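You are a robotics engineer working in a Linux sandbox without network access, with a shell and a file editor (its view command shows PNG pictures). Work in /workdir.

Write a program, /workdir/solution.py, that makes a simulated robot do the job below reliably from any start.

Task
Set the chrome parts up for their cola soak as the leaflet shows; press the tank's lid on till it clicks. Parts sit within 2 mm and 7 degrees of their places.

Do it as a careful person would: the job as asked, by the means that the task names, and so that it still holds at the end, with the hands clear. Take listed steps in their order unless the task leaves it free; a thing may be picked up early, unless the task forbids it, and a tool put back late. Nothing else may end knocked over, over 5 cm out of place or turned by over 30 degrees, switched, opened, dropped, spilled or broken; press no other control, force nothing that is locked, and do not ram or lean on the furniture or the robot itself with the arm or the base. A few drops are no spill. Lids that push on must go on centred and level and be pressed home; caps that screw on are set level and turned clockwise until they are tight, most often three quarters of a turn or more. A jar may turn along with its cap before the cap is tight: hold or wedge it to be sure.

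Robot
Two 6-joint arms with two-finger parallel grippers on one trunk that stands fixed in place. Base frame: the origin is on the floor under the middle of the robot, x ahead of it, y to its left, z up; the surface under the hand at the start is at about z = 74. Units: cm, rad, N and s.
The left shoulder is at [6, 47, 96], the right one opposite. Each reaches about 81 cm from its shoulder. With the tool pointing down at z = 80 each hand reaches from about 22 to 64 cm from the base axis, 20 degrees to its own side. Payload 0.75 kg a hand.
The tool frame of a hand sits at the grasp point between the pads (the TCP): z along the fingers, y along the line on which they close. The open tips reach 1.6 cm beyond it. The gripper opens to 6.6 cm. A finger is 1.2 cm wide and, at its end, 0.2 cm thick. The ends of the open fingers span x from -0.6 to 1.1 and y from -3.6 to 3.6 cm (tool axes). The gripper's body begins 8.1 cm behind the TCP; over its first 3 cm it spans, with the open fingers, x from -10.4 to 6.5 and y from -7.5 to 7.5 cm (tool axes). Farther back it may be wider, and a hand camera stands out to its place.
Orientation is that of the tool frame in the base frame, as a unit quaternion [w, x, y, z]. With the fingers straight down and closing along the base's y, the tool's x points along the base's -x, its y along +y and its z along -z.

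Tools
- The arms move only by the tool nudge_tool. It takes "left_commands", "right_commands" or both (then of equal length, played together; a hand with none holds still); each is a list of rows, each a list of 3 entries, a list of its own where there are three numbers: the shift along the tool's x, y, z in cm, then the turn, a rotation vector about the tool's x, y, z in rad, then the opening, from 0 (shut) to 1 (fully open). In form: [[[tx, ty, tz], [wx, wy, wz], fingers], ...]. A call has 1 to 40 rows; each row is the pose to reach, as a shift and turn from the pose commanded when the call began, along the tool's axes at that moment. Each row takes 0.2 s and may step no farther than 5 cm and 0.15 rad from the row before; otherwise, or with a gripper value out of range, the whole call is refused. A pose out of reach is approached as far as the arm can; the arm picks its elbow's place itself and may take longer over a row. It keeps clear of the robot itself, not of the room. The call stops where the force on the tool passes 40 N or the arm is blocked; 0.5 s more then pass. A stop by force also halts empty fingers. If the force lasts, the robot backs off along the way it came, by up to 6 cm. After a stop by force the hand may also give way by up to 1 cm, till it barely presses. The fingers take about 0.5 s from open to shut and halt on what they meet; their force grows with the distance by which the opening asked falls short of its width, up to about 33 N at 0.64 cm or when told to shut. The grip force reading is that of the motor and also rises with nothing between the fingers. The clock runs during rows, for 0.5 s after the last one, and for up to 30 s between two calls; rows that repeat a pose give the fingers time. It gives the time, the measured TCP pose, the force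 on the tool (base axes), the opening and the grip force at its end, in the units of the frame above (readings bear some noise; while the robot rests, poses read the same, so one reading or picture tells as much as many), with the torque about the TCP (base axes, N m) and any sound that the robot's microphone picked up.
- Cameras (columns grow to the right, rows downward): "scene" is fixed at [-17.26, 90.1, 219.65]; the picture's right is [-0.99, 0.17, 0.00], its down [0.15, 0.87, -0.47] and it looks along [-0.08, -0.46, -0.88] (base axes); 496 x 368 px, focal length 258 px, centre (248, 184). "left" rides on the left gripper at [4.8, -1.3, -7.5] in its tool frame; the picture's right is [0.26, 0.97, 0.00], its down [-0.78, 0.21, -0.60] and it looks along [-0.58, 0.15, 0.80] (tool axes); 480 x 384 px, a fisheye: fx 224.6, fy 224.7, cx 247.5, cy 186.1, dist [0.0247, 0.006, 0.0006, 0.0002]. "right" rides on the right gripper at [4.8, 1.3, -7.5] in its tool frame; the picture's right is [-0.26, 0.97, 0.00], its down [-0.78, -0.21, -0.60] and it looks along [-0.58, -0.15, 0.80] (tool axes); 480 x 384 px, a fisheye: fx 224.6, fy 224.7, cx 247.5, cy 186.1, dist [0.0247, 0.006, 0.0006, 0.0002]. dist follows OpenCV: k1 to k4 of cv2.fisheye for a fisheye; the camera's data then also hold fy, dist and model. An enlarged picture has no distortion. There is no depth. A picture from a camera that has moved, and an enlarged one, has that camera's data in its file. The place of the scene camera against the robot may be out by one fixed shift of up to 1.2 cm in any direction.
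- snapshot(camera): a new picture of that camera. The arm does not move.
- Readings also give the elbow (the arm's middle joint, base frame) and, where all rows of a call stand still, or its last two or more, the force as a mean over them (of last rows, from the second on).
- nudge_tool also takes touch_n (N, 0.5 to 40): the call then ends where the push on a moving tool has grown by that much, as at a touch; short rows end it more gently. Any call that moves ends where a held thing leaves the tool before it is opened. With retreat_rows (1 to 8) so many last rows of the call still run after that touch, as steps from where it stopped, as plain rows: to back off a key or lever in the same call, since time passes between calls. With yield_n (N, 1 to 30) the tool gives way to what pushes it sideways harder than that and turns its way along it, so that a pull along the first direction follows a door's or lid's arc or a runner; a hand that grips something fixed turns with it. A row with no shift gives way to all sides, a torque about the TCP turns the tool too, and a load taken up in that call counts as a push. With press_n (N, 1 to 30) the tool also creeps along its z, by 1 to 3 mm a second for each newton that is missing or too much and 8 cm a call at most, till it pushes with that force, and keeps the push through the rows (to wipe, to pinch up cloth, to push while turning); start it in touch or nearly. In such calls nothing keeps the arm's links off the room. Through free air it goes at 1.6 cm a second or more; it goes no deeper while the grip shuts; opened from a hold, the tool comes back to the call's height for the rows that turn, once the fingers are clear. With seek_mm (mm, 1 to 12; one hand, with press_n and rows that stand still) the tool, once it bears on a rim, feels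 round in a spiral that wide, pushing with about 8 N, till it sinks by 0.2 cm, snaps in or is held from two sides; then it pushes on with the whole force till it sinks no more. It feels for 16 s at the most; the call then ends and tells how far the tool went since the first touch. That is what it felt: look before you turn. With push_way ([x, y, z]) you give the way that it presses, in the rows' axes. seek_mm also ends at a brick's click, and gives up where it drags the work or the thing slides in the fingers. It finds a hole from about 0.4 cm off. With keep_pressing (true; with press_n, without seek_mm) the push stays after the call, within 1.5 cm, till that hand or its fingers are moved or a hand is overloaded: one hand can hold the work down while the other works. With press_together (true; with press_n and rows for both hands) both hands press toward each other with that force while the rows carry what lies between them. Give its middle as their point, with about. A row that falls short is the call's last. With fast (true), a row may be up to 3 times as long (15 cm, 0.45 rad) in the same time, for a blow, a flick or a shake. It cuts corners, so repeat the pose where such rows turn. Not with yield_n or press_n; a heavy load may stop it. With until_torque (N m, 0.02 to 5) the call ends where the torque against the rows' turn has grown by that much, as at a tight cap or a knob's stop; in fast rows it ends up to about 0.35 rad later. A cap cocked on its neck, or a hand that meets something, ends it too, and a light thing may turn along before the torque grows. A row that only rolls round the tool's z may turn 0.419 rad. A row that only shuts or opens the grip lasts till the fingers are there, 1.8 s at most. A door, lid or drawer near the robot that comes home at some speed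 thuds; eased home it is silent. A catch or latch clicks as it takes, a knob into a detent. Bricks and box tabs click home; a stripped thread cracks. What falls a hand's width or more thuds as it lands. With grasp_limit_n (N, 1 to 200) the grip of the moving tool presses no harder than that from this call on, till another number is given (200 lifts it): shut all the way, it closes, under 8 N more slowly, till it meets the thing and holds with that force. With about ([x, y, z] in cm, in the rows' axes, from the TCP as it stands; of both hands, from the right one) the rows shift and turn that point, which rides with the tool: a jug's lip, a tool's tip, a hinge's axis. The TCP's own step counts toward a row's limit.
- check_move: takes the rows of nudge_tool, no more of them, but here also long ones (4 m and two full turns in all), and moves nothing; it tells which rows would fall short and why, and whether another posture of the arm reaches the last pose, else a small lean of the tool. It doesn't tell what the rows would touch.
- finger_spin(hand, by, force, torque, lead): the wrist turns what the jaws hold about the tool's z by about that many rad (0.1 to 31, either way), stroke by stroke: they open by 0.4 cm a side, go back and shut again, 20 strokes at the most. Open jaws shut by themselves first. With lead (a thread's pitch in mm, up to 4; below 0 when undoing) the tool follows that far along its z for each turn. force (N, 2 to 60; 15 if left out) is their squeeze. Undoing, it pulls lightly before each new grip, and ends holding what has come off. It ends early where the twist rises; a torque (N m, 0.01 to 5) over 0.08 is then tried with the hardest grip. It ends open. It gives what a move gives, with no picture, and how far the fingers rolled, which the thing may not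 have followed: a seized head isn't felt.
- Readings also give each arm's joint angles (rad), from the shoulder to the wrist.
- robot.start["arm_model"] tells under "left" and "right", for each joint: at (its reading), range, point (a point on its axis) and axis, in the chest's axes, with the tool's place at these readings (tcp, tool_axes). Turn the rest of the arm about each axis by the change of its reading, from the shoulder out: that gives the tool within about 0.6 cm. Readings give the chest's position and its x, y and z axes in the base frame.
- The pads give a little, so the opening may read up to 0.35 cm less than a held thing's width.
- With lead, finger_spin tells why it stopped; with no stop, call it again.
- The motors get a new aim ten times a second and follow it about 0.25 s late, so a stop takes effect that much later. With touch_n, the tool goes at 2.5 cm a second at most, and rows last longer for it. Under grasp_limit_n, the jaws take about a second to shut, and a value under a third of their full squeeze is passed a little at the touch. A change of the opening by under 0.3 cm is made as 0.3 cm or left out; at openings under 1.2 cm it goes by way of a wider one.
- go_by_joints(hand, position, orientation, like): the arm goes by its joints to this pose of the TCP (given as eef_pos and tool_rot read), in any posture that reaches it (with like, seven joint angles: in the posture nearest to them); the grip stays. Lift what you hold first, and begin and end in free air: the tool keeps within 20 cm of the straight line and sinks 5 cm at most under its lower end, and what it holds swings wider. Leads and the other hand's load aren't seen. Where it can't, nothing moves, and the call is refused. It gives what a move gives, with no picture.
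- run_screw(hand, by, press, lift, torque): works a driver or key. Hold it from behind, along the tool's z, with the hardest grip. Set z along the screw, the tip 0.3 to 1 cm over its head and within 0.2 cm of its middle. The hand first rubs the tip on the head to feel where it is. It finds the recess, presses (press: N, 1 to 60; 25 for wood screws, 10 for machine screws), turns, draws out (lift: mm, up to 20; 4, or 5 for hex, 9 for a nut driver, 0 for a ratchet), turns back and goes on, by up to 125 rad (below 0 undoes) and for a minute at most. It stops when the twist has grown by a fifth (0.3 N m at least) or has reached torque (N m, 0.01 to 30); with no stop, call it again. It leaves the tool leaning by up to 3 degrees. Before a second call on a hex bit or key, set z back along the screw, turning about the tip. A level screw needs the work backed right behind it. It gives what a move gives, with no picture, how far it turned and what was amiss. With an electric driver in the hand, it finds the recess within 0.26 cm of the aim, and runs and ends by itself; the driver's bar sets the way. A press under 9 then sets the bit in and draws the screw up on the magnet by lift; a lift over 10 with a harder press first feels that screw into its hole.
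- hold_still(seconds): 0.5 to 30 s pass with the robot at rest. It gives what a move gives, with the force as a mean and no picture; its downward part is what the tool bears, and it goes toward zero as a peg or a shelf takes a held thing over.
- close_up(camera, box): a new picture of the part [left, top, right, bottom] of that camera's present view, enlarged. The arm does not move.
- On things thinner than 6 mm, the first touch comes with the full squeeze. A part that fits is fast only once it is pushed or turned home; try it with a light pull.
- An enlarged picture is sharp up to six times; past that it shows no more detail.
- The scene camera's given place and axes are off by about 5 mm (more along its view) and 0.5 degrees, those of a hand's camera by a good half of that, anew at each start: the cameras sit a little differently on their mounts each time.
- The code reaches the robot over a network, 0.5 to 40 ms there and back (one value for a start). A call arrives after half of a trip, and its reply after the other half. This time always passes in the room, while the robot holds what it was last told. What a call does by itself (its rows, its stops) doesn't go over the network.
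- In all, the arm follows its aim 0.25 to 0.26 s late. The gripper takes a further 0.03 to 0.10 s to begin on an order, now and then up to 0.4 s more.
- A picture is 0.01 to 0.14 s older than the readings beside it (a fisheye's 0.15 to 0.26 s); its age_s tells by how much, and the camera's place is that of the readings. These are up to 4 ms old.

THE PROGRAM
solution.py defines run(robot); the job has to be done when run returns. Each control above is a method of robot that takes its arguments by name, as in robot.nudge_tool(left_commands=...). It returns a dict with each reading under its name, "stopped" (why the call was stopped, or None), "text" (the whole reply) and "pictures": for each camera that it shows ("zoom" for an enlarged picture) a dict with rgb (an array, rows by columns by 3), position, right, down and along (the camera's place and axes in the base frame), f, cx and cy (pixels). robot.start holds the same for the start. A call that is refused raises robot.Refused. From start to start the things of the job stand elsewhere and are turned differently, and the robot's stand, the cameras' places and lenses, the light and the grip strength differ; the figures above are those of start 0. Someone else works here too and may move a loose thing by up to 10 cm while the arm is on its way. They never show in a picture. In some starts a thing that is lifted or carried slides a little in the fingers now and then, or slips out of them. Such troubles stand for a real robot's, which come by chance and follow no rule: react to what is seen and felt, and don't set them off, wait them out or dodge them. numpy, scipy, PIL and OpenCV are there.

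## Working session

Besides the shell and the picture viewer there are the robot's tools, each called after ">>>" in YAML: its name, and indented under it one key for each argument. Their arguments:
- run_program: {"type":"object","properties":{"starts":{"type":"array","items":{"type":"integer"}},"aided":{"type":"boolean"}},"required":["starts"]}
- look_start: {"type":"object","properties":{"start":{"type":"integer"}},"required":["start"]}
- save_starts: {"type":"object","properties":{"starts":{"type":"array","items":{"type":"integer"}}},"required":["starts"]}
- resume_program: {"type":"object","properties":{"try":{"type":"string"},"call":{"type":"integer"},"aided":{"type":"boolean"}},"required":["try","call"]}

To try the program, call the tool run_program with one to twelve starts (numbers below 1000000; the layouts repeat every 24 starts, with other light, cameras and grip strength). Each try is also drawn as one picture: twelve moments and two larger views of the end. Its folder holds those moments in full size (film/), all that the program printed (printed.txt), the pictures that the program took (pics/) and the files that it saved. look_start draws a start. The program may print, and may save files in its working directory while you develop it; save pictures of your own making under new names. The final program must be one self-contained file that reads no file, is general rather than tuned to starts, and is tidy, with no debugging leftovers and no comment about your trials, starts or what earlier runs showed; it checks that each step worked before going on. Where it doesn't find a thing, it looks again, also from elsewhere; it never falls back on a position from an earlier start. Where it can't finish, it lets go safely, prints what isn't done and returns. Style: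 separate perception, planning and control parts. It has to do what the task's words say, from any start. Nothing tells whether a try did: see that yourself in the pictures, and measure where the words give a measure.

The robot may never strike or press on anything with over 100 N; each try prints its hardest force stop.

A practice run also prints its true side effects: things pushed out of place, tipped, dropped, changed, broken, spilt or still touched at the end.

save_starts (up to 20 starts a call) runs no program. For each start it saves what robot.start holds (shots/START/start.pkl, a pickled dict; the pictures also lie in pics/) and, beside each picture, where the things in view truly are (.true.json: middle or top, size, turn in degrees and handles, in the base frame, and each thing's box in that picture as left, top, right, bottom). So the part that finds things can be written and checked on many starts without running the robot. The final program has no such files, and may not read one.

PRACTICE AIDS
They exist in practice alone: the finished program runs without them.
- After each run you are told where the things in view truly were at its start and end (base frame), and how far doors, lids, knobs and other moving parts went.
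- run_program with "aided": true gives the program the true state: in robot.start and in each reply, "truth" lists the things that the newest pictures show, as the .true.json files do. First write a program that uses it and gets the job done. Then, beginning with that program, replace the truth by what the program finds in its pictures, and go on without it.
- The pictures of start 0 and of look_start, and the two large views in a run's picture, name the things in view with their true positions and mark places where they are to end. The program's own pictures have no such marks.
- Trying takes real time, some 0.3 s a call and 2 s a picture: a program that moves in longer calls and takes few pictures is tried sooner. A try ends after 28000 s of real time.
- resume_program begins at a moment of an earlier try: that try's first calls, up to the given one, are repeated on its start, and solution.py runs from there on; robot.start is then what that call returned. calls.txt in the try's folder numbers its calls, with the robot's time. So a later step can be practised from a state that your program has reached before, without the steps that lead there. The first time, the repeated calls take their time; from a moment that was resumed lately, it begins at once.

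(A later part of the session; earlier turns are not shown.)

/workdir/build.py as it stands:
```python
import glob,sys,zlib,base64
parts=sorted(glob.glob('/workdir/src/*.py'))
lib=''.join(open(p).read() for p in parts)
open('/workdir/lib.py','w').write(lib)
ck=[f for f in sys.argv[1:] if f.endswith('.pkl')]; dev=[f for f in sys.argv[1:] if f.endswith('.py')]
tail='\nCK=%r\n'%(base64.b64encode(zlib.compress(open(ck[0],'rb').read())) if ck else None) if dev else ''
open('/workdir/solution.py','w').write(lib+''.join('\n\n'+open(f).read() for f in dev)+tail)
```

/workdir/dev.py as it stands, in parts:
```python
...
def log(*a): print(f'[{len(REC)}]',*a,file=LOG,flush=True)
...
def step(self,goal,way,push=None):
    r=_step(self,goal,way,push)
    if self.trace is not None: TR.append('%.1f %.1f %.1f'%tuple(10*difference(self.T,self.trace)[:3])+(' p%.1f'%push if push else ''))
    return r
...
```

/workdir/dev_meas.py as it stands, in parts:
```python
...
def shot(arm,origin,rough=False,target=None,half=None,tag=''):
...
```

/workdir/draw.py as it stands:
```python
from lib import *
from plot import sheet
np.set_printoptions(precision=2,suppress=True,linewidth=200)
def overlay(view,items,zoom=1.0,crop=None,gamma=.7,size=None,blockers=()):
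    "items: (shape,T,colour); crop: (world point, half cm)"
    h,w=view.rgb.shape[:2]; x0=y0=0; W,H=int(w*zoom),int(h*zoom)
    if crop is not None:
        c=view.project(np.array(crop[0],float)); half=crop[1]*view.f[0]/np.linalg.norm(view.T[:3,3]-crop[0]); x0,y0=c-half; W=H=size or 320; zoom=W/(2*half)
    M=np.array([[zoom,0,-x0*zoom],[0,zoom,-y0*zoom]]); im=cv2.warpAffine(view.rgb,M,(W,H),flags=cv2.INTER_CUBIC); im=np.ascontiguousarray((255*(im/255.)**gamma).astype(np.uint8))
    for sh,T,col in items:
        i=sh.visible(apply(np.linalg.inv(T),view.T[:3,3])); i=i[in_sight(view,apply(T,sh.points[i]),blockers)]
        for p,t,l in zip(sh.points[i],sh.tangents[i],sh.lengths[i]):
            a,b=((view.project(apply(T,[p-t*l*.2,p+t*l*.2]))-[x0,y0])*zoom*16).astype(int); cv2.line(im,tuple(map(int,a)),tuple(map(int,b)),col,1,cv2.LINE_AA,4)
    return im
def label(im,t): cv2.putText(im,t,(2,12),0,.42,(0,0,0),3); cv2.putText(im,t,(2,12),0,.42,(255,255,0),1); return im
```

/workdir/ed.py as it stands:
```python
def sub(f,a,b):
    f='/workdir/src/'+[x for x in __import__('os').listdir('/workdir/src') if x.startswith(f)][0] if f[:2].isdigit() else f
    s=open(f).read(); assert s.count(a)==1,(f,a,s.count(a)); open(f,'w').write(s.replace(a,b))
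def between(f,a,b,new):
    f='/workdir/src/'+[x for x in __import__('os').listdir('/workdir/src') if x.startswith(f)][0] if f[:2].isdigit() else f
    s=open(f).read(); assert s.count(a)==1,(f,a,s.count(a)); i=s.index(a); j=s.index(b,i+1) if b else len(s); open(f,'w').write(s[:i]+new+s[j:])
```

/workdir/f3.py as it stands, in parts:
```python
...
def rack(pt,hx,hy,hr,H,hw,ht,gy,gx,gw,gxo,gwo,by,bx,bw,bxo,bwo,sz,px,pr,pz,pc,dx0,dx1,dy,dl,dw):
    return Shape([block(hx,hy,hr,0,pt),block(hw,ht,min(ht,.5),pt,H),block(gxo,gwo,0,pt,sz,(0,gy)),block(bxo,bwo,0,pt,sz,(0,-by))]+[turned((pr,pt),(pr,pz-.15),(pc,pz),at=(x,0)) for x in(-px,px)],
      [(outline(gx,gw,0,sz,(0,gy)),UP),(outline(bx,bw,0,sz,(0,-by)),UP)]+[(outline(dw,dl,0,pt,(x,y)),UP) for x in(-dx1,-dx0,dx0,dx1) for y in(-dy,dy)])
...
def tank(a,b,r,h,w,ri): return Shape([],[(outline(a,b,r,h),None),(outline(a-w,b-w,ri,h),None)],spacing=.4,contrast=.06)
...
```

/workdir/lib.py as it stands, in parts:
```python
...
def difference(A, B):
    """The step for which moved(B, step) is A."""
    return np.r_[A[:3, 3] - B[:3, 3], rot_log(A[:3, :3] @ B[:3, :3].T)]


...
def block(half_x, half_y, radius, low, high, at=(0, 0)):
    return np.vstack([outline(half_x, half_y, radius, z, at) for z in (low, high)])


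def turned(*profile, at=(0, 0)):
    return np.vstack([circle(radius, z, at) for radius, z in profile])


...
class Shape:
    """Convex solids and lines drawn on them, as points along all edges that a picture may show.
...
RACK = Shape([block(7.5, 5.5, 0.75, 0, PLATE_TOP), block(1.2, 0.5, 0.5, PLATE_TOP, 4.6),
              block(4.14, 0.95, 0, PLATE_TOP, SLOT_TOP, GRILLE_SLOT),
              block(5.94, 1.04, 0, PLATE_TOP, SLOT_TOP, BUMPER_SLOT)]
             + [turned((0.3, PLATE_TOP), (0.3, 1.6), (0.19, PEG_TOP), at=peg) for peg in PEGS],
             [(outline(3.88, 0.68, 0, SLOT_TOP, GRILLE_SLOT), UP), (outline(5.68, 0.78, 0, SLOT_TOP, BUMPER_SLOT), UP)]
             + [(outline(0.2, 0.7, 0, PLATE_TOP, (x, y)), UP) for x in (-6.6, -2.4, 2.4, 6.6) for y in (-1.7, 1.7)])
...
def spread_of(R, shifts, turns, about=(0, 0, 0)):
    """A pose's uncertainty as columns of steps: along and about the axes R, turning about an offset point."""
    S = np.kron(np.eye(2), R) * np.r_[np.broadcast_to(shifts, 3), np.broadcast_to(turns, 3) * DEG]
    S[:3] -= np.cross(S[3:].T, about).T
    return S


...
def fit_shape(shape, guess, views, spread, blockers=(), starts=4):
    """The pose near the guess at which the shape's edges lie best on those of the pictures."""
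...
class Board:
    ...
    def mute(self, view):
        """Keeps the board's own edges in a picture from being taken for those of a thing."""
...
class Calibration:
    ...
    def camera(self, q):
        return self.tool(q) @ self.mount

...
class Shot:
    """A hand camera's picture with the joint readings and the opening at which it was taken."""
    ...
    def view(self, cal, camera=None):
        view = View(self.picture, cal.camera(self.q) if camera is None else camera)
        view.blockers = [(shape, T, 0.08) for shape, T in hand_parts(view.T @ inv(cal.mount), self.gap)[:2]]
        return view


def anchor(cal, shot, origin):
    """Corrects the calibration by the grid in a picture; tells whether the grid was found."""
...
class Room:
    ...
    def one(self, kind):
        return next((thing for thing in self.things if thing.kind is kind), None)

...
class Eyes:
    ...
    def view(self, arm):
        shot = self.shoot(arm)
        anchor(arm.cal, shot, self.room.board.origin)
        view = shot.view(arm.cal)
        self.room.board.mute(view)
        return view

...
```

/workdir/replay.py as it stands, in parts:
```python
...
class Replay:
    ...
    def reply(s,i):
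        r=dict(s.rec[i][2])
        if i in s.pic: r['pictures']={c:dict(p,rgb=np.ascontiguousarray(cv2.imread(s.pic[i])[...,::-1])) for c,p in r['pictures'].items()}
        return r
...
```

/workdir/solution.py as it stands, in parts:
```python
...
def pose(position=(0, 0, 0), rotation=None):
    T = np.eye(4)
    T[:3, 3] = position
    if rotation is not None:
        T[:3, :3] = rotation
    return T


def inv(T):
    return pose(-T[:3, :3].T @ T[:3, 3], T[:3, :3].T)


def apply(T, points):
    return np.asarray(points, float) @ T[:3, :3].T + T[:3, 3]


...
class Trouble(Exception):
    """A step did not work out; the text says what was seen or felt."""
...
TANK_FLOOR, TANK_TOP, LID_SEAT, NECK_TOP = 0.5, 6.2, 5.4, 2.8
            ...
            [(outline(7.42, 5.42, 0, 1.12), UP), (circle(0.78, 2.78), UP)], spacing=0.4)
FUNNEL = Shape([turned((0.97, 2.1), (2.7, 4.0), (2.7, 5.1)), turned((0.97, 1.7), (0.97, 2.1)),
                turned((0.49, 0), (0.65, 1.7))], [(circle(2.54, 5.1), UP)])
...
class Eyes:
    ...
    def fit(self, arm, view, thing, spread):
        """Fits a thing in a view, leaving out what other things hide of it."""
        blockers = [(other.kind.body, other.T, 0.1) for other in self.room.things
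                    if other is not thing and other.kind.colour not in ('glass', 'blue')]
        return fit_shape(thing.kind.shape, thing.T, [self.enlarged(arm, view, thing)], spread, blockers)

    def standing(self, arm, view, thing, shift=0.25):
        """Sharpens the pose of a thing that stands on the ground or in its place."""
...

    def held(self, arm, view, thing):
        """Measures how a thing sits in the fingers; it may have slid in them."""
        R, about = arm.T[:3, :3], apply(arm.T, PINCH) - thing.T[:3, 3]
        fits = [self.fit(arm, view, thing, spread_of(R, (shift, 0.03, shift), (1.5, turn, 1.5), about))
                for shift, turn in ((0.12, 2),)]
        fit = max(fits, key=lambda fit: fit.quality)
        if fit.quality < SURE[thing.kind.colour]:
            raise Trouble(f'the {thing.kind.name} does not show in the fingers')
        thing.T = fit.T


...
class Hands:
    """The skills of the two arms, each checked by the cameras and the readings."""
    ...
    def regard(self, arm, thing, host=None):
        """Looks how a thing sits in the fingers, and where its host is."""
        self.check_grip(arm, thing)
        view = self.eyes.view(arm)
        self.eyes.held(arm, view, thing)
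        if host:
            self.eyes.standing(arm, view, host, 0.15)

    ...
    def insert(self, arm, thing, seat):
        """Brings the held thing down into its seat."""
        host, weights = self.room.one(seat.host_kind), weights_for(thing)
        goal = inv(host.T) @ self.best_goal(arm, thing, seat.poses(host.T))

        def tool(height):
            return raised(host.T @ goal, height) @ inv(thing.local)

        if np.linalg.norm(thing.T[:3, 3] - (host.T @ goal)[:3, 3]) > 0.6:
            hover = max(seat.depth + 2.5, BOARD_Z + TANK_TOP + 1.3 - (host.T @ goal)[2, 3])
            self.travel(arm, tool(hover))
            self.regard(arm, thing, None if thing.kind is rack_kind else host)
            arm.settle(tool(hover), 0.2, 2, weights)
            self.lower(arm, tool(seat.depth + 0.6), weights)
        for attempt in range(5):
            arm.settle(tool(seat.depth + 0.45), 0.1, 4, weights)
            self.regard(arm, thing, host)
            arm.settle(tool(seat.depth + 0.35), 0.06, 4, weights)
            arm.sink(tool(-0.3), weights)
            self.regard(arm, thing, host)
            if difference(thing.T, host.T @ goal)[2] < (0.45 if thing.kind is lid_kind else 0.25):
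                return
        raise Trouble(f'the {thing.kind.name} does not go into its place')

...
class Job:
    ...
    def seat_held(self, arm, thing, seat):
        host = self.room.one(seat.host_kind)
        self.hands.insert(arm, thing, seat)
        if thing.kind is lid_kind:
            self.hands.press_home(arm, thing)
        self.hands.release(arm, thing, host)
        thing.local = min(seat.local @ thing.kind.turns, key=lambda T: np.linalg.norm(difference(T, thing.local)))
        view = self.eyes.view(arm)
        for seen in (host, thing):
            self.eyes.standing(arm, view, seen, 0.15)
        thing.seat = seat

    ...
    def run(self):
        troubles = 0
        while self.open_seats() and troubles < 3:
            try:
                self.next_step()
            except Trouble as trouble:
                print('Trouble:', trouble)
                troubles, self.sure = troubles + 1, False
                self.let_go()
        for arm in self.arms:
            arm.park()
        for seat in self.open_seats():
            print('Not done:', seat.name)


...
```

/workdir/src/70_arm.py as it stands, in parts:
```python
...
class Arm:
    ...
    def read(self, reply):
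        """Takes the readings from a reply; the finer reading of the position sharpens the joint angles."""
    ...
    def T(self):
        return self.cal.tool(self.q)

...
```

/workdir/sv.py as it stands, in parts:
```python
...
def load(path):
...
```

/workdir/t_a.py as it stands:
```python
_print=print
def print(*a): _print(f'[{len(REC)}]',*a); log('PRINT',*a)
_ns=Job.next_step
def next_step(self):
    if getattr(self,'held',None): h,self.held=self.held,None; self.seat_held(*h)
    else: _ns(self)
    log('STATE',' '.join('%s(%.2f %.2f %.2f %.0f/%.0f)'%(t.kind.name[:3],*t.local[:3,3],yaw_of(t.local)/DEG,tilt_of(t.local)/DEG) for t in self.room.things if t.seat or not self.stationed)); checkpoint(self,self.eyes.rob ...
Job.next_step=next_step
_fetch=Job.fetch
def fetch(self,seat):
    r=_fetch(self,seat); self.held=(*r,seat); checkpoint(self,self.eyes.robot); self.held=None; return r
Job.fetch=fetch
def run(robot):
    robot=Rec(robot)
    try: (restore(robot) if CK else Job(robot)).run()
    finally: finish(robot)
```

>>> run_program:
  starts: [0]

```text
start 0: the program crashed; ended at 0 s after 0 calls; force stops 0; side effects: none; picture: runs/019_start0/film.png
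truly, at the start (base frame, cm): yellow soak rack middle [60.8, 24.9, 76.9], turned 136.0 degrees; large chrome rim middle [41.1, 30.7, 75.5], turned -96.0 degrees; large chrome rim middle [39.3, 19.1, 75.5], turned -61.0 degrees; large chrome grille middle [39.2, 25.6, 76.1], turned 170.0 degrees; long chrome bumper middle [35.8, -6.2, 75.7], turned -53.0 degrees; small red funnel middle [45.9, -10.6, 77.1], turned 8.0 degrees; blue tank lid middle [59.8, -22.5, 76.0], turned -90.0 degrees; glass soak tank middle [57.8, 1.0, 77.7], turned -90.0 degrees; wooden funnel stand middle [45.3, -20.5, 75.6], turned -90.0 degrees; green project board middle [64.8, 1.0, 74.3], turned -90.0 degrees; shipping label middle [45.5, -43.0, 81.5], turned -90.0 degrees; label feeder middle [48.1, -43.0, 77.7], turned -90.0 degrees; teal club t-shirt middle [50.4, 54.1, 78.1], its own corners (two of the hem, then the upper outer ends) [[36.9, 58.5, 74.2], [50.5, 55.9, 74.1], [41.9, 46.5, 74.3], [43.5, 62.0, 74.1]], the middle of its top edge [64.4, 53.2, 74.9], 13% lying open
truly, at the end (base frame, cm): yellow soak rack middle [60.8, 24.9, 76.9], turned 136.0 degrees; large chrome rim middle [41.1, 30.7, 75.5], turned -96.0 degrees; large chrome rim middle [39.3, 19.1, 75.5], turned -61.0 degrees; large chrome grille middle [39.2, 25.6, 76.1], turned 170.0 degrees; long chrome bumper middle [35.8, -6.2, 75.7], turned -53.0 degrees; small red funnel middle [45.9, -10.6, 77.1], turned 8.0 degrees; blue tank lid middle [59.8, -22.5, 76.0], turned -90.0 degrees; glass soak tank middle [57.8, 1.0, 77.7], turned -90.0 degrees; wooden funnel stand middle [45.3, -20.5, 75.6], turned -90.0 degrees; green project board middle [64.8, 1.0, 74.3], turned -90.0 degrees; shipping label middle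 [45.5, -43.0, 81.5], turned -90.0 degrees; label feeder middle [48.1, -43.0, 77.7], turned -90.0 degrees; teal club t-shirt middle [50.4, 54.1, 78.1], its own corners (two of the hem, then the upper outer ends) [[36.9, 58.5, 74.2], [50.5, 55.9, 74.1], [41.9, 46.5, 74.3], [43.5, 62.0, 74.1]], the middle of its top edge [64.4, 53.2, 74.9], 13% lying open
Traceback (most recent call last):
  File "solution.py", line 1964, in run
    try: (restore(robot) if CK else Job(robot)).run()
         ~~~~~~~~~~~~~~~~~~~~~~~~~~~~~~~~~~~~~~~~~~^^
  File "solution.py", line 1853, in run
    self.next_step()
    ~~~~~~~~~~~~~~^^
  File "solution.py", line 1955, in next_step
    else: _ns(self)
          ~~~^^^^^^
  File "solution.py", line 1835, in next_step
    self.take_stock()
    ~~~~~~~~~~~~~~~^^
  File "solution.py", line 1912, in f
    log(n,*[getattr(getattr(x,'kind',0),'name',None) or getattr(x,'side',None) or getattr(getattr(x,'arm',0),'side','') for x in a]); r=g(self,*a,**k); t=show(self,a,r)
    ~~~^^^^^^^^^^^^^^^^^^^^^^^^^^^^^^^^^^^^^^^^^^^^^^^^^^^^^^^^^^^^^^^^^^^^^^^^^^^^^^^^^^^^^^^^^^^^^^^^^^^^^^^^^^^^^^^^^^^^^^^^^^^^^
  File "solution.py", line 1872, in log
    def log(*a): print(f'[{len(REC)}]',*a,file=LOG,flush=True)
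                 ~~~~~^^^^^^^^^^^^^^^^^^^^^^^^^^^^^^^^^^^^^^^^
TypeError: print() got an unexpected keyword argument 'file'
```

```bash
cd /workdir && sed -i "s/^def log(\*a): print(/_print=print\ndef log(*a): _print(/" dev.py && sed -i '1d' t_a.py && cat > smoke.py <<'E'
import runpy,sys,os
from replay import *
os.makedirs('/tmp/sm',exist_ok=True); R=Replay(os.path.abspath(sys.argv[1])); os.chdir('/tmp/sm')
try: runpy.run_path('/workdir/solution.py')['run'](R)
except End: print('end of replay')
E
python3 build.py dev.py t_a.py && timeout 250 python3 smoke.py runs/018_start0 2>&1 | tail -8; tail -5 /tmp/sm/log.txt | cut -c1-200
```

```text
[57] Trouble: the fingers stand at 1.3 cm, so they do not hold the tank
end of replay
[63] anchor False (0.0 0.0 0.0 mm; 0.0 0.0 0.0 deg)
[66] anchor True (0.6 0.7 0.3 mm; 0.0 0.1 -0.0 deg)
[70] anchor True (-0.5 -0.6 -0.1 mm; 0.1 0.2 0.1 deg)
[73] anchor True (-0.2 -0.1 -0.4 mm; 0.0 -0.0 -0.0 deg)
[76] anchor True (1.0 -0.1 -0.3 mm; 0.2 -0.1 0.1 deg)
```

>>> run_program:
  starts: [0]

```text
start 0: the program ran to its end; ended at 656 s after 568 calls; force stops 0; side effects: none; picture: runs/020_start0/film.png
truly, at the start (base frame, cm): yellow soak rack middle [60.8, 24.9, 76.9], turned 136.0 degrees; large chrome rim middle [41.1, 30.7, 75.5], turned -96.0 degrees; large chrome rim middle [39.3, 19.1, 75.5], turned -61.0 degrees; large chrome grille middle [39.2, 25.6, 76.1], turned 170.0 degrees; long chrome bumper middle [35.8, -6.2, 75.7], turned -53.0 degrees; small red funnel middle [45.9, -10.6, 77.1], turned 8.0 degrees; blue tank lid middle [59.8, -22.5, 76.0], turned -90.0 degrees; glass soak tank middle [57.8, 1.0, 77.7], turned -90.0 degrees; wooden funnel stand middle [45.3, -20.5, 75.6],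 turned -90.0 degrees; green project board middle [64.8, 1.0, 74.3], turned -90.0 degrees; shipping label middle [45.5, -43.0, 81.5], turned -90.0 degrees; label feeder middle [48.1, -43.0, 77.7], turned -90.0 degrees; teal club t-shirt middle [50.4, 54.1, 78.1], its own corners (two of the hem, then the upper outer ends) [[36.9, 58.5, 74.2], [50.5, 55.9, 74.1], [41.9, 46.5, 74.3], [43.5, 62.0, 74.1]], the middle of its top edge [64.4, 53.2, 74.9], 13% lying open
truly, at the end (base frame, cm): yellow soak rack middle [44.2, 4.1, 77.4], turned -77.0 degrees; large chrome rim middle [45.3, -0.5, 76.4], turned 23.0 degrees; large chrome rim middle [43.2, 8.6, 76.4], turned -54.0 degrees; large chrome grille middle [47.8, 4.8, 77.0], turned -77.0 degrees; long chrome bumper middle [40.7, 3.2, 76.8], turned -78.0 degrees; small red funnel middle [45.9, -10.6, 77.1], turned 8.0 degrees; blue tank lid middle [43.5, 4.9, 82.2], turned -75.0 degrees; shipping label middle [45.5, -43.0, 81.5], turned -90.0 degrees; label feeder middle [48.1, -43.0, 77.7], turned -90.0 degrees; brown carton left wall middle [28.0, -59.0, 74.8], turned to 2.0 degrees (shut 90.0, open 0.0); wooden funnel stand middle [45.3, -20.5, 75.6], turned -90.0 degrees; brown carton left bottom flap middle [19.5, -59.0, 74.8], turned to 0.0 degrees (shut 90.0, open 0.0); brown carton left top flap middle [36.5, -59.0, 74.8], turned to 0.0 degrees (shut 90.0, open 0.0); teal club t-shirt middle [50.4, 54.1, 78.1], its own corners (two of the hem, then the upper outer ends) [[36.9, 58.5, 74.2], [50.5, 55.9, 74.1], [41.9, 46.5, 74.3], [43.5, 62.0, 74.1]], the middle of its top edge [64.4, 53.2, 74.9], 13% lying open; brown carton middle [28.0, -62.5, 74.2], turned -90.0 degrees; brown carton front bottom flap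 middle [19.1, -62.5, 74.2], turned to 0.0 degrees (shut 90.0, open 0.0)
truly, parts that move: brown carton left wall turns from 90 (shut) to 0 (open) degrees: 2 at the start, 2 to 2 on the way, 2 at the end; brown carton left bottom flap turns from 90 (shut) to 0 (open) degrees: 0 at the start, 0 to 0 on the way, 0 at the end; brown carton left top flap turns from 90 (shut) to 0 (open) degrees: 0 at the start, 0 to 0 on the way, 0 at the end; brown carton front bottom flap turns from 90 (shut) to 0 (open) degrees: 0 at the start, 0 to 0 on the way, 0 at the end; brown carton front top flap turns from 90 (shut) to 0 (open) degrees: 0 at the start, 0 to 0 on the way, 0 at the end
[122] Trouble: out of sight
[202] Trouble: out of sight
[560] Trouble: the lid does not go into its place
[568] Not done: the lid onto the tank
[568] Not done: the funnel into the lid's neck
```

```bash
cd /workdir; grep -v -e anchor -e CHECK runs/020_start0/log.txt | grep -v -e '\] fit' -e settle | cut -c1-330
```

```text
[0] take_stock
[46] STATE rac(60.64 25.02 74.68 136/0) lid(59.68 -22.39 74.57 90/0) fun(45.78 -10.50 74.62 0/0) tan(57.65 1.12 74.56 -90/0) fun(45.18 -20.38 74.58 1/0) rim(40.96 30.75 74.58 0/0) rim(40.97 30.73 76.38 -1/179) gri(39.20 26.11 74.52 170/8) bum(35.78 -6.13 74.57 127/5)
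[46] bring_tank
[46] drag tank 
[46] pick tank left
[61] release left tank
[70] STATE 
[70] pick rack left
[84] insert left rack rack
[107] sunk 0.34 -0.1 -0.6 4.8 | -0.4 -0.7 3.9 | 0.1 -0.4 3.8 | 0.1 -0.7 3.6 p1.5 | 0.2 -0.7 3.4 p3.0
[109] release left rack tank
[117] STATE rac(0.09 0.10 0.58 -0/0)
[117] pick rim left
[122] PRINT Trouble: out of sight
[124] take_stock
[170] STATE rac(0.09 0.10 0.58 -0/0) tan(44.53 8.36 74.53 -101/1) lid(59.69 -22.39 74.58 90/0) fun(45.79 -10.50 74.60 -0/0) fun(45.18 -20.38 74.57 -0/0) rim(40.98 30.79 74.58 -0/0) rim(41.00 30.75 76.38 0/178) gri(39.12 25.75 74.59 171/2) bum(35.54 -6.21 74.19 127/4)
[170] bring_tank
[170] drag tank 
[170] pick tank left
[187] release left tank
[197] STATE rac(0.09 0.10 0.58 -0/0)
[197] pick rim left
[202] PRINT Trouble: out of sight
[204] take_stock
[250] STATE rac(0.09 0.10 0.58 -0/0) tan(44.02 4.29 74.52 -77/0) lid(59.67 -22.38 74.57 90/0) fun(45.78 -10.47 74.59 -1/0) fun(45.17 -20.38 74.57 0/0) rim(40.98 30.80 74.59 -0/0) rim(39.00 19.44 74.62 0/3) gri(39.15 26.05 74.50 170/7) bum(35.78 -6.12 74.10 127/5)
[250] bring_tank
[250] STATE rac(0.09 0.10 0.58 -0/0)
[250] pick rim left
[263] insert left rim rim
[289] sunk 0.29 -0.0 0.0 19.2 | 0.1 -0.2 17.6 | 0.1 -0.4 16.5 | -0.8 0.3 13.6 | -0.3 -0.1 10.0 | -1.2 0.4 6.7 | 0.2 0.0 4.9 | 0.0 -0.1 3.9 | 0.7 -1.1 3.2 | 0.5 -0.9 3.3 p1.5 | 0.6 -1.0 2.9 p3.0
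[292] release left rim rack
[301] STATE rac(0.14 0.14 0.60 -1/0) rim(-4.68 -0.01 0.43 90/0)
[301] pick rim left
[311] insert left rim rim
[336] sunk 0.38 -1.3 0.7 15.3 | -2.0 1.2 10.9 | -2.1 1.0 6.7 | -1.8 0.6 4.3 | -1.0 -0.1 4.2 | -0.3 -0.7 3.8 p1.5
[339] release left rim rack
[348] STATE rac(0.15 0.03 0.57 -1/1) rim(4.73 0.04 0.43 -165/0) rim(-4.68 -0.01 0.43 90/0)
[348] pick grille left
[360] insert left grille grille
[383] sunk 0.67 -0.0 -1.2 11.1 | 1.1 -1.1 10.5 | -0.1 -0.1 7.1 p1.5 | 0.7 0.3 6.7 p0.5
[399] sunk 0.54 0.3 -0.3 10.6 | -0.2 -0.1 7.6 | -0.3 0.3 5.8 | 0.1 0.2 5.7 | 0.4 0.3 5.4 p1.5
[402] release left grille rack
[411] STATE rac(0.16 0.02 0.54 -1/0) rim(4.73 0.04 0.43 -165/0) rim(-4.68 -0.01 0.43 90/0) gri(0.03 3.65 0.43 -0/0)
[411] pick bumper left
[422] insert left bumper bumper
[451] sunk 0.14 0.9 -2.3 13.1 | 0.8 -1.0 10.8 p1.5 | -0.5 -1.0 9.6 p0.5 | -0.8 -1.0 8.7 p0.5 | -1.0 0.3 5.6 p0.5 | -0.7 -0.1 3.1 | -0.6 -0.4 1.4 | -0.4 -0.4 1.2 | 0.2 -0.7 1.4 p1.5
[454] release left bumper rack
[463] STATE rac(0.09 0.10 0.62 -1/0) rim(4.73 0.04 0.43 -165/0) rim(-4.68 -0.01 0.43 90/0) gri(0.03 3.65 0.43 -0/0) bum(0.00 -3.58 0.42 180/0)
[463] pick lid right
[475] insert right lid lid
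[495] sunk 0.92 -0.9 -1.5 12.4 | -0.8 0.7 10.6 | -0.8 0.6 10.0 | -0.8 0.6 9.8 p1.5 | -0.6 0.8 9.2 p3.0
[509] sunk 0.84 -0.9 -0.7 10.8 | -0.7 0.3 9.9 | -0.8 0.4 9.5 | -0.7 0.4 8.7 p1.5 | -1.0 0.4 8.4 p3.0
[524] sunk 0.64 0.3 1.2 13.5 | 0.6 0.4 11.0 | -0.3 -0.2 6.7 | -0.2 0.2 6.6 | -0.1 0.7 6.4 p1.5 | -0.0 0.7 6.4 p3.0
[541] sunk 0.61 0.7 0.6 12.4 | -0.4 0.1 8.5 | 0.1 0.7 7.7 | 0.5 1.5 8.0 | 0.3 1.3 7.6 p1.5 | -0.0 1.0 6.3 p3.0 | -0.0 1.1 6.1 p3.0
[558] sunk 0.49 -0.6 0.3 9.4 | 0.8 0.9 7.0 | 0.0 1.2 5.9 | -0.5 1.2 5.4 | -0.5 1.2 5.1 p1.5 | -0.4 1.5 4.9 p3.0
[560] PRINT Trouble: the lid does not go into its place
[561] release right lid
[568] PRINT Not done: the lid onto the tank
[568] PRINT Not done: the funnel into the lid's neck
```

```bash
cd /workdir && grep -v -e anchor -e CHECK runs/020_start0/log.txt | sed -n '/pick lid/,$p' | grep -v sunk | cut -c1-150; ls runs/020_start0/*.jpg
```

```text
[463] pick lid right
[469] fit lid q0.75 seen 94 (-0.1 0.0 -0.0 mm; -0.1 -0.1 -0.0 deg)
[471] settle 0 0.24 (-1.1 -0.9 -5.0 mm; -0.1 0.4 0.0 deg)
[473] settle 2 0.08 (0.0 0.7 -0.2 mm; 0.4 0.1 -0.0 deg)
[475] insert right lid lid
[480] fit lid held q0.71 seen 78 (0.2 -0.1 -0.2 mm; 0.3 -0.4 -0.2 deg)
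[480] fit tank q0.48 seen 67 (-0.3 1.1 -0.0 mm; -0.0 -0.2 0.3 deg)
[480] settle 0 0.17 (-0.6 1.4 -0.3 mm; 0.6 0.2 -0.4 deg)
[484] settle 3 0.10 (0.3 -0.0 1.4 mm; -0.3 0.4 -0.4 deg)
[486] fit lid held q0.71 seen 78 (0.0 -0.0 0.0 mm; 0.1 -0.1 -0.1 deg)
[486] fit tank q0.49 seen 66 (-0.4 -0.9 1.1 mm; -0.8 0.1 0.0 deg)
[490] settle 4 0.19 (0.6 1.3 2.3 mm; 0.8 -0.2 0.4 deg)
[497] fit lid held q0.71 seen 78 (0.2 0.1 0.0 mm; 0.4 -0.3 -0.6 deg)
[497] fit tank q0.52 seen 65 (-0.4 0.7 -1.1 mm; 0.7 0.1 -0.1 deg)
[498] settle 1 0.08 (0.0 -0.6 1.4 mm; 0.0 0.0 0.0 deg)
[500] fit lid held q0.71 seen 78 (0.0 0.0 -0.0 mm; 0.0 -0.1 -0.1 deg)
[500] fit tank q0.51 seen 66 (-0.2 1.0 2.2 mm; 0.8 -0.5 0.2 deg)
[504] settle 4 0.09 (0.0 -0.6 1.2 mm; 0.6 -0.1 0.1 deg)
[511] fit lid held q0.71 seen 78 (-0.3 -0.2 0.1 mm; -0.6 0.8 -0.4 deg)
[511] fit tank q0.53 seen 65 (-1.9 1.0 0.0 mm; -0.2 0.4 0.5 deg)
[515] settle 4 0.14 (-0.8 -0.8 -1.7 mm; -0.1 -0.8 0.2 deg)
[517] fit lid held q0.72 seen 78 (-0.0 -0.0 0.0 mm; -0.0 0.0 -0.0 deg)
[517] fit tank q0.51 seen 66 (-0.9 -0.9 2.2 mm; 0.1 -0.4 0.2 deg)
[518] settle 1 0.05 (-0.0 -0.3 1.0 mm; -0.3 -0.1 0.0 deg)
[526] fit lid held q0.71 seen 78 (-0.1 -0.0 0.0 mm; -0.0 0.1 -0.1 deg)
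[526] fit tank q0.51 seen 65 (-0.4 1.2 -2.1 mm; -0.1 0.5 0.3 deg)
[528] settle 2 0.10 (-0.8 0.2 0.5 mm; -0.1 -0.7 0.0 deg)
[530] fit lid held q0.71 seen 78 (0.0 0.0 -0.0 mm; 0.0 -0.0 -0.0 deg)
[530] fit tank q0.44 seen 66 (0.9 2.2 2.4 mm; 1.6 -0.8 -0.3 deg)
[534] settle 4 0.06 (0.2 -0.1 0.5 mm; -0.3 -0.7 -0.1 deg)
[543] fit lid held q0.72 seen 77 (-0.5 -0.3 -0.0 mm; -0.7 1.4 -0.1 deg)
[543] fit tank q0.51 seen 65 (-1.0 -0.2 -2.3 mm; -1.4 0.8 0.6 deg)
[546] settle 3 0.09 (0.2 0.4 0.9 mm; 0.2 -0.9 -0.1 deg)
[548] fit lid held q0.73 seen 77 (-0.0 -0.0 0.0 mm; -0.0 0.0 -0.0 deg)
[548] fit tank q0.49 seen 65 (-0.8 1.7 3.4 mm; 0.8 -0.2 -0.1 deg)
[552] settle 4 0.15 (-0.5 -0.9 -2.1 mm; -0.9 -0.1 -0.1 deg)
[560] fit lid held q0.72 seen 77 (-0.1 -0.0 -0.0 mm; -0.1 0.2 -0.0 deg)
[560] fit tank q0.51 seen 65 (0.6 0.2 -3.4 mm; -1.1 -0.1 0.5 deg)
[560] PRINT Trouble: the lid does not go into its place
[561] release right lid
[568] PRINT Not done: the lid onto the tank
[568] PRINT Not done: the funnel into the lid's neck
runs/020_start0/fits0.jpg
runs/020_start0/fits1.jpg
runs/020_start0/fits2.jpg
runs/020_start0/fits3.jpg
```

View /workdir/runs/020_start0/fits2.jpg

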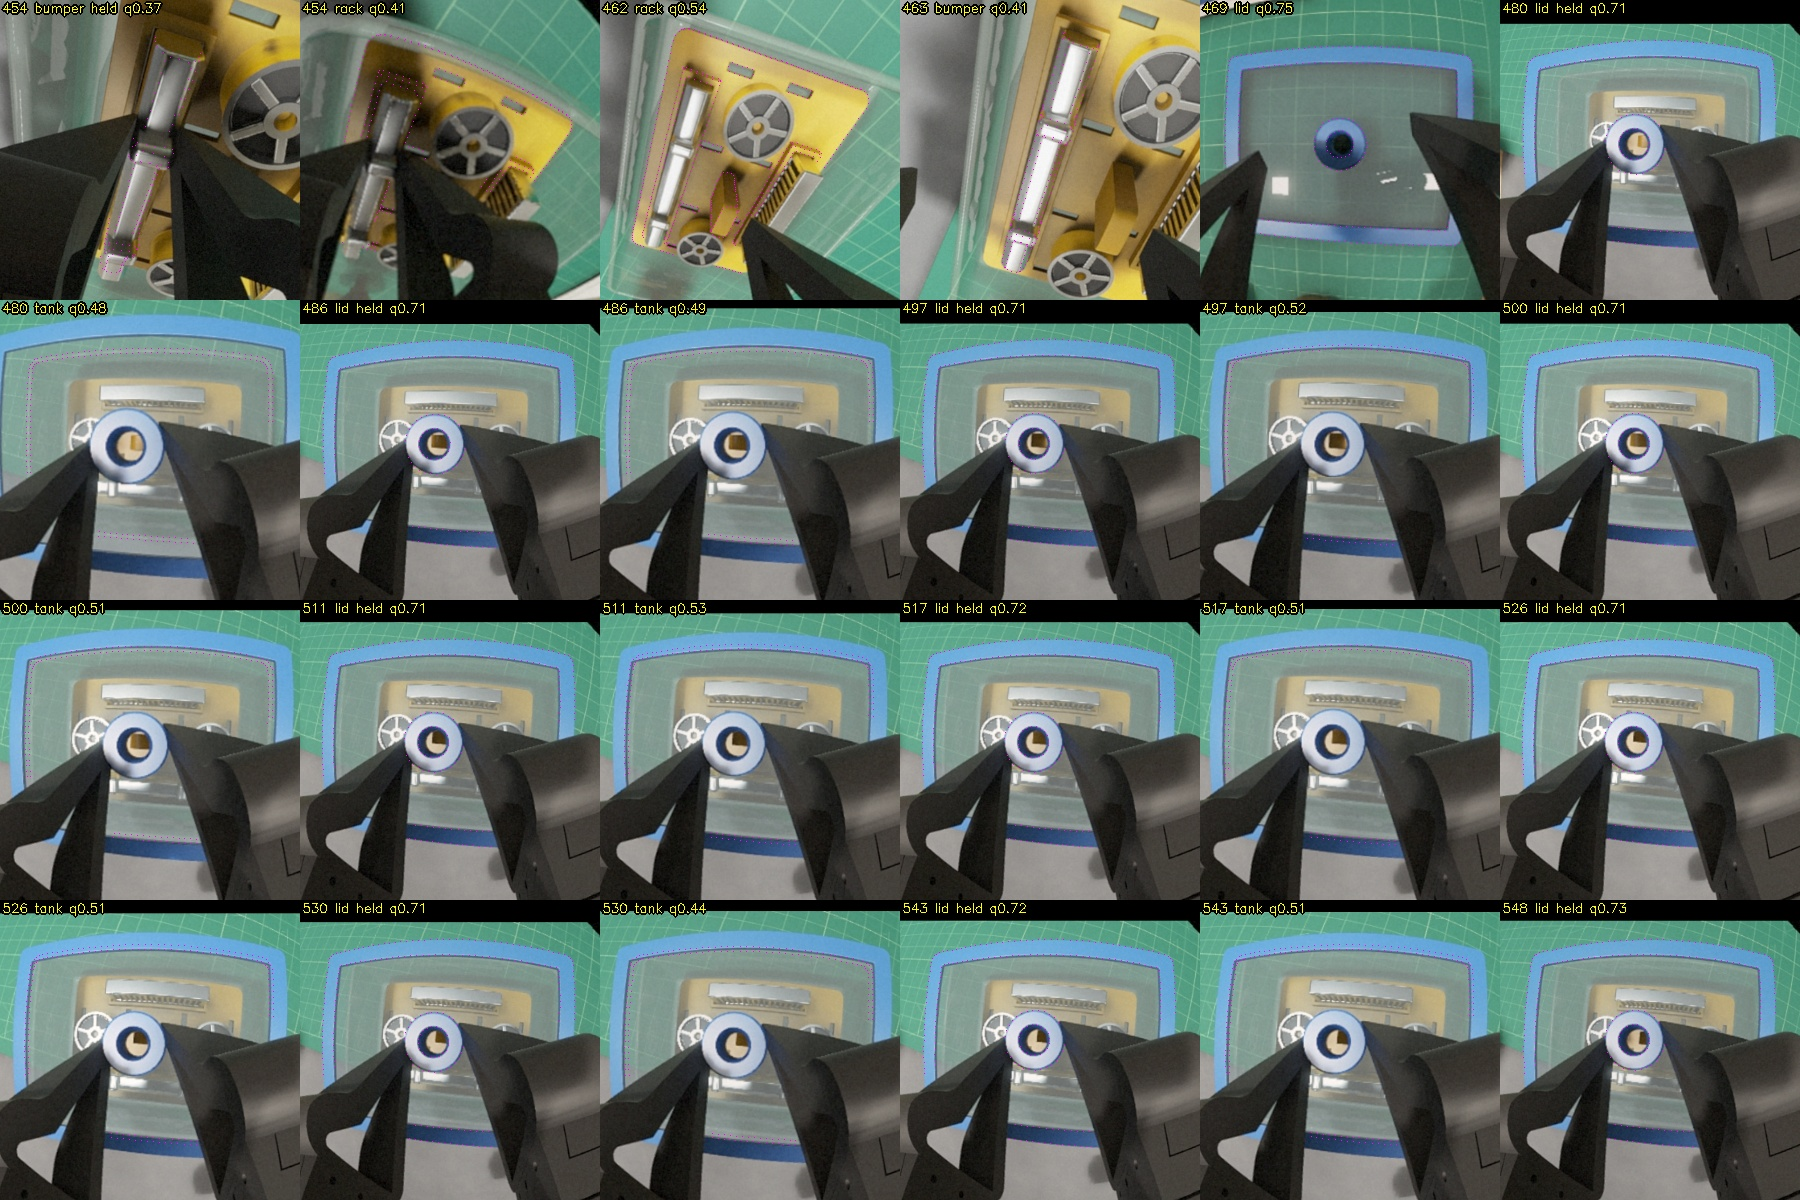

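```bash
cd /workdir && cat >> replay.py <<'E'
def load_ck(d,n):
    "the job at a checkpoint, with a Replay as its robot"
    R=Replay(d); names=dict(vars(lib),robot=R)
    class U(pickle.Unpickler):
        def persistent_load(s,k): return names[k] if isinstance(k,str) else names[k[0]][k[1]]
    _,_,job=U(open(f'{d}/ck{n}.pkl','rb')).load(); R.i=n; return job,R
def fmt(d): return '(%.1f %.1f %.1f mm; %.1f %.1f %.1f deg)'%tuple(np.asarray(d)*np.r_[10,10,10,57.3,57.3,57.3])
def views_of(job,R,a,b):
    "yields (call,arm,view) for each snapshot"
    for i in range(a,b):
        n,k,r=R.rec[i]
        if r and 'left_joint angles' in r and n not in('snapshot','close_up'):
            for x in job.arms: x.read(r)
        if n=='snapshot':
            arm=job.arms[k['camera']=='right']; shot=Shot(R.reply(i)['pictures'][arm.side],arm.q,arm.opening); c=arm.cal.camera(arm.q); ok=anchor(arm.cal,shot,job.room.board.origin); v=shot.view(arm.cal); job.room.board.mute(v); v.ok=ok; v.fix=difference(v.T,c); yield i+1,arm,v
E
cat > e1.py <<'E'
from replay import *
job,R=load_ck('runs/020_start0',475); room=job.room; rack=room.one(rack_kind); tank=room.one(tank_kind); lid=room.one(lid_kind)
FRAME=[block(8.55,.56,0,0,1.12,(0,y)) for y in(-5.99,5.99)]+[block(.56,6.55,0,0,1.12,(x,0)) for x in(-7.99,7.99)]+[turned((1.5,1.12),(1.5,2.78))]
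FR=Shape(FRAME)
print(rack.T[:3,3],tank.T[:3,3])
for i,arm,v in views_of(job,R,475,562):
    bl=[(t.kind.body,t.T,.1) for t in room.things if t.kind.colour=='grey']+[(FR,lid.T,.1)]
    f=fit_shape(RACK,rack.T,[v],spread_of(np.eye(3),(.15,.15,.03),(.3,.3,1)),bl)
    print(i,v.ok,fmt(v.fix),'rack q%.2f seen %.0f'%(f.quality,f.seen),fmt(difference(f.T,rack.T)))
E
python3 e1.py
```

```text
[44.14  4.23 75.14] [44.02  4.29 74.52]
480 True (0.7 0.5 1.4 mm; 0.3 0.2 0.0 deg) rack q0.32 seen 62 (-0.0 0.2 -0.1 mm; 0.0 0.0 -0.1 deg)
486 True (-0.2 0.2 0.1 mm; -0.0 -0.0 0.0 deg) rack q0.37 seen 68 (0.0 0.0 -0.3 mm; -0.0 0.1 -0.0 deg)
497 True (-0.2 0.3 0.1 mm; 0.1 0.0 -0.0 deg) rack q0.37 seen 70 (0.1 -0.0 -0.4 mm; -0.0 0.1 -0.1 deg)
500 True (0.5 -0.3 -0.1 mm; 0.0 0.0 -0.1 deg) rack q0.37 seen 67 (-0.5 -0.5 -0.3 mm; 0.0 0.1 0.1 deg)
511 True (-0.7 0.5 0.3 mm; -0.0 -0.0 0.1 deg) rack q0.39 seen 69 (-0.4 -0.4 -0.3 mm; -0.0 0.1 0.0 deg)
517 True (0.5 -0.3 -0.1 mm; 0.1 0.0 -0.1 deg) rack q0.39 seen 67 (-0.4 -0.5 -0.3 mm; -0.0 0.1 0.0 deg)
526 True (-0.3 0.3 0.2 mm; -0.0 -0.0 0.1 deg) rack q0.39 seen 68 (-0.4 -0.4 -0.3 mm; -0.0 0.1 0.1 deg)
530 True (0.3 -0.3 -0.4 mm; 0.0 0.1 -0.1 deg) rack q0.38 seen 67 (-0.4 -0.4 -0.2 mm; -0.0 0.1 0.0 deg)
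543 True (-0.5 0.3 0.3 mm; -0.0 -0.0 0.1 deg) rack q0.37 seen 65 (-0.4 -0.5 -0.2 mm; -0.0 0.1 0.1 deg)
548 True (0.2 -0.1 -0.1 mm; 0.1 0.0 -0.0 deg) rack q0.37 seen 60 (-0.4 -0.5 -0.2 mm; -0.0 0.1 0.0 deg)
560 True (0.1 0.1 0.2 mm; -0.0 -0.0 0.1 deg) rack q0.33 seen 55 (-0.4 -0.4 -0.2 mm; -0.0 0.1 0.0 deg)
```

```bash
cd /workdir && python3 - <<'E'
from ed import *
sub('20',"FUNNEL = Shape(","""LID_FRAME = Shape([block(8.55, 0.56, 0, 0, 1.12, (0, y)) for y in (-5.99, 5.99)] + [turned((1.5, 1.12), (1.5, 2.78))]
                  + [block(0.56, 6.55, 0, 0, 1.12, (x, 0)) for x in (-7.99, 7.99)])
FUNNEL = Shape(""")
between('75',"        blockers = [(other.kind.body","        return fit_shape(thing","""        blockers = [(LID_FRAME if other.kind is lid_kind else other.kind.body, other.T, 0.1)
                    for other in self.room.things if other is not thing and other.kind is not tank_kind]
""")
sub('75','''    def held(self, arm''','''    def through_lid(self, arm, view):
        """Sharpens the tank's pose by the rack in it, which shows through the lid's window."""
        tank, rack = self.room.one(tank_kind), self.room.one(rack_kind)
        fit = self.fit(arm, view, rack, spread_of(np.eye(3), (0.15, 0.15, 0.03), (0.3, 0.3, 1)))
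        if fit.quality < 0.15:
            raise Trouble('the tank is not where it was')
        tank.T = fit.T @ inv(rack.local)

    def held(self, arm''')
sub('80','''        if host:
            self.eyes''','''        if thing.kind is lid_kind and host:
            self.eyes.through_lid(arm, view)
        elif host:
            self.eyes''')
sub('80',"(0.45 if thing.kind is lid_kind else 0.25)","(0.95 if thing.kind is lid_kind else 0.25)")
sub('90','''        for seen in (host, thing):
            self.eyes.standing(arm, view, seen, 0.15)
''','''        if thing.kind is lid_kind:
            self.eyes.through_lid(arm, view)
        else:
            self.eyes.standing(arm, view, host, 0.15)
        self.eyes.standing(arm, view, thing, 0.15)
''')
E
cat >> dev.py <<'E'
_ph=Hands.press_home
def press_home(self,arm,lid):
    arm.trace=self.room.one(tank_kind).T@pose((0,0,LID_SEAT))@inv(lid.local); arm.trace=pose(arm.T[:3,3]-lid.T[:3,3]+apply(self.room.one(tank_kind).T,(0,0,LID_SEAT)))
    try: return _ph(self,arm,lid)
    finally: arm.trace=None; log('pressed',' | '.join(TR)); TR.clear()
Hands.press_home=press_home
E
sed -i "s/+(' p%.1f'%push if push else ''))/+(' p%.1f F%.0f'%(push,self.force[2]) if push else ''))/" dev.py
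python3 build.py dev.py t_a.py runs/020_start0/ck475.pkl; sed -i 's/troubles < 3/troubles < 1/' solution.py; ls -la solution.py
```

```text
-rw-r--r-- 1 agent agent 1746557 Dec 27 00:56 solution.py
```

>>> resume_program:
  try: "020_start0"
  call: 475

```text
start 0: the program ran to its end; ended at 616 s after 38 calls; force stops 0; side effects: none; picture: runs/021_start0/film.png
truly, at the start (base frame, cm): yellow soak rack middle [60.8, 24.9, 76.9], turned 136.0 degrees; large chrome rim middle [41.1, 30.7, 75.5], turned -96.0 degrees; large chrome rim middle [39.3, 19.1, 75.5], turned -61.0 degrees; large chrome grille middle [39.2, 25.6, 76.1], turned 170.0 degrees; long chrome bumper middle [35.8, -6.2, 75.7], turned -53.0 degrees; small red funnel middle [45.9, -10.6, 77.1], turned 8.0 degrees; blue tank lid middle [59.8, -22.5, 76.0], turned -90.0 degrees; glass soak tank middle [57.8, 1.0, 77.7], turned -90.0 degrees; wooden funnel stand middle [45.3, -20.5, 75.6], turned -90.0 degrees; green project board middle [64.8, 1.0, 74.3], turned -90.0 degrees; shipping label middle [45.5, -43.0, 81.5], turned -90.0 degrees; label feeder middle [48.1, -43.0, 77.7], turned -90.0 degrees; teal club t-shirt middle [50.4, 54.1, 78.1], its own corners (two of the hem, then the upper outer ends) [[36.9, 58.5, 74.2], [50.5, 55.9, 74.1], [41.9, 46.5, 74.3], [43.5, 62.0, 74.1]], the middle of its top edge [64.4, 53.2, 74.9], 13% lying open
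truly, at the end (base frame, cm): yellow soak rack middle [44.3, 4.1, 77.4], turned -78.0 degrees; large chrome rim middle [45.3, -0.5, 76.4], turned 22.0 degrees; large chrome rim middle [43.3, 8.7, 76.4], turned -54.0 degrees; large chrome grille middle [47.8, 4.9, 77.0], turned -78.0 degrees; long chrome bumper middle [40.8, 3.3, 76.8], turned -78.0 degrees; small red funnel middle [45.9, -10.6, 77.1], turned 8.0 degrees; blue tank lid middle [44.2, 4.3, 82.2], turned -77.0 degrees; shipping label middle [45.5, -43.0, 81.5], turned -90.0 degrees; label feeder middle [48.1, -43.0, 77.7], turned -90.0 degrees; brown carton left wall middle [28.0, -59.0, 74.8], turned to 2.0 degrees (shut 90.0, open 0.0); wooden funnel stand middle [45.3, -20.5, 75.6], turned -90.0 degrees; brown carton left bottom flap middle [19.5, -59.0, 74.8], turned to 0.0 degrees (shut 90.0, open 0.0); brown carton left top flap middle [36.5, -59.0, 74.8], turned to 0.0 degrees (shut 90.0, open 0.0); teal club t-shirt middle [50.4, 54.1, 78.1], its own corners (two of the hem, then the upper outer ends) [[36.9, 58.5, 74.2], [50.5, 55.9, 74.1], [41.9, 46.5, 74.3], [43.5, 62.0, 74.1]], the middle of its top edge [64.4, 53.2, 74.9], 13% lying open; brown carton middle [28.0, -62.5, 74.2], turned -90.0 degrees; brown carton front bottom flap middle [19.1, -62.5, 74.2], turned to 0.0 degrees (shut 90.0, open 0.0)
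truly, parts that move: brown carton left wall turns from 90 (shut) to 0 (open) degrees: 2 at the start, 2 to 2 on the way, 2 at the end; brown carton left bottom flap turns from 90 (shut) to 0 (open) degrees: 0 at the start, 0 to 0 on the way, 0 at the end; brown carton left top flap turns from 90 (shut) to 0 (open) degrees: 0 at the start, 0 to 0 on the way, 0 at the end; brown carton front bottom flap turns from 90 (shut) to 0 (open) degrees: 0 at the start, 0 to 0 on the way, 0 at the end; brown carton front top flap turns from 90 (shut) to 0 (open) degrees: 0 at the start, 0 to 0 on the way, 0 at the end
[505] Trouble: the lid did not click
[513] Not done: the rack into the tank
[513] Not done: a rim onto the left peg
[513] Not done: a rim onto the right peg
[513] Not done: the grille into the short slot
[513] Not done: the bumper into the long slot
[513] Not done: the lid onto the tank
[513] Not done: the funnel into the lid's neck
```

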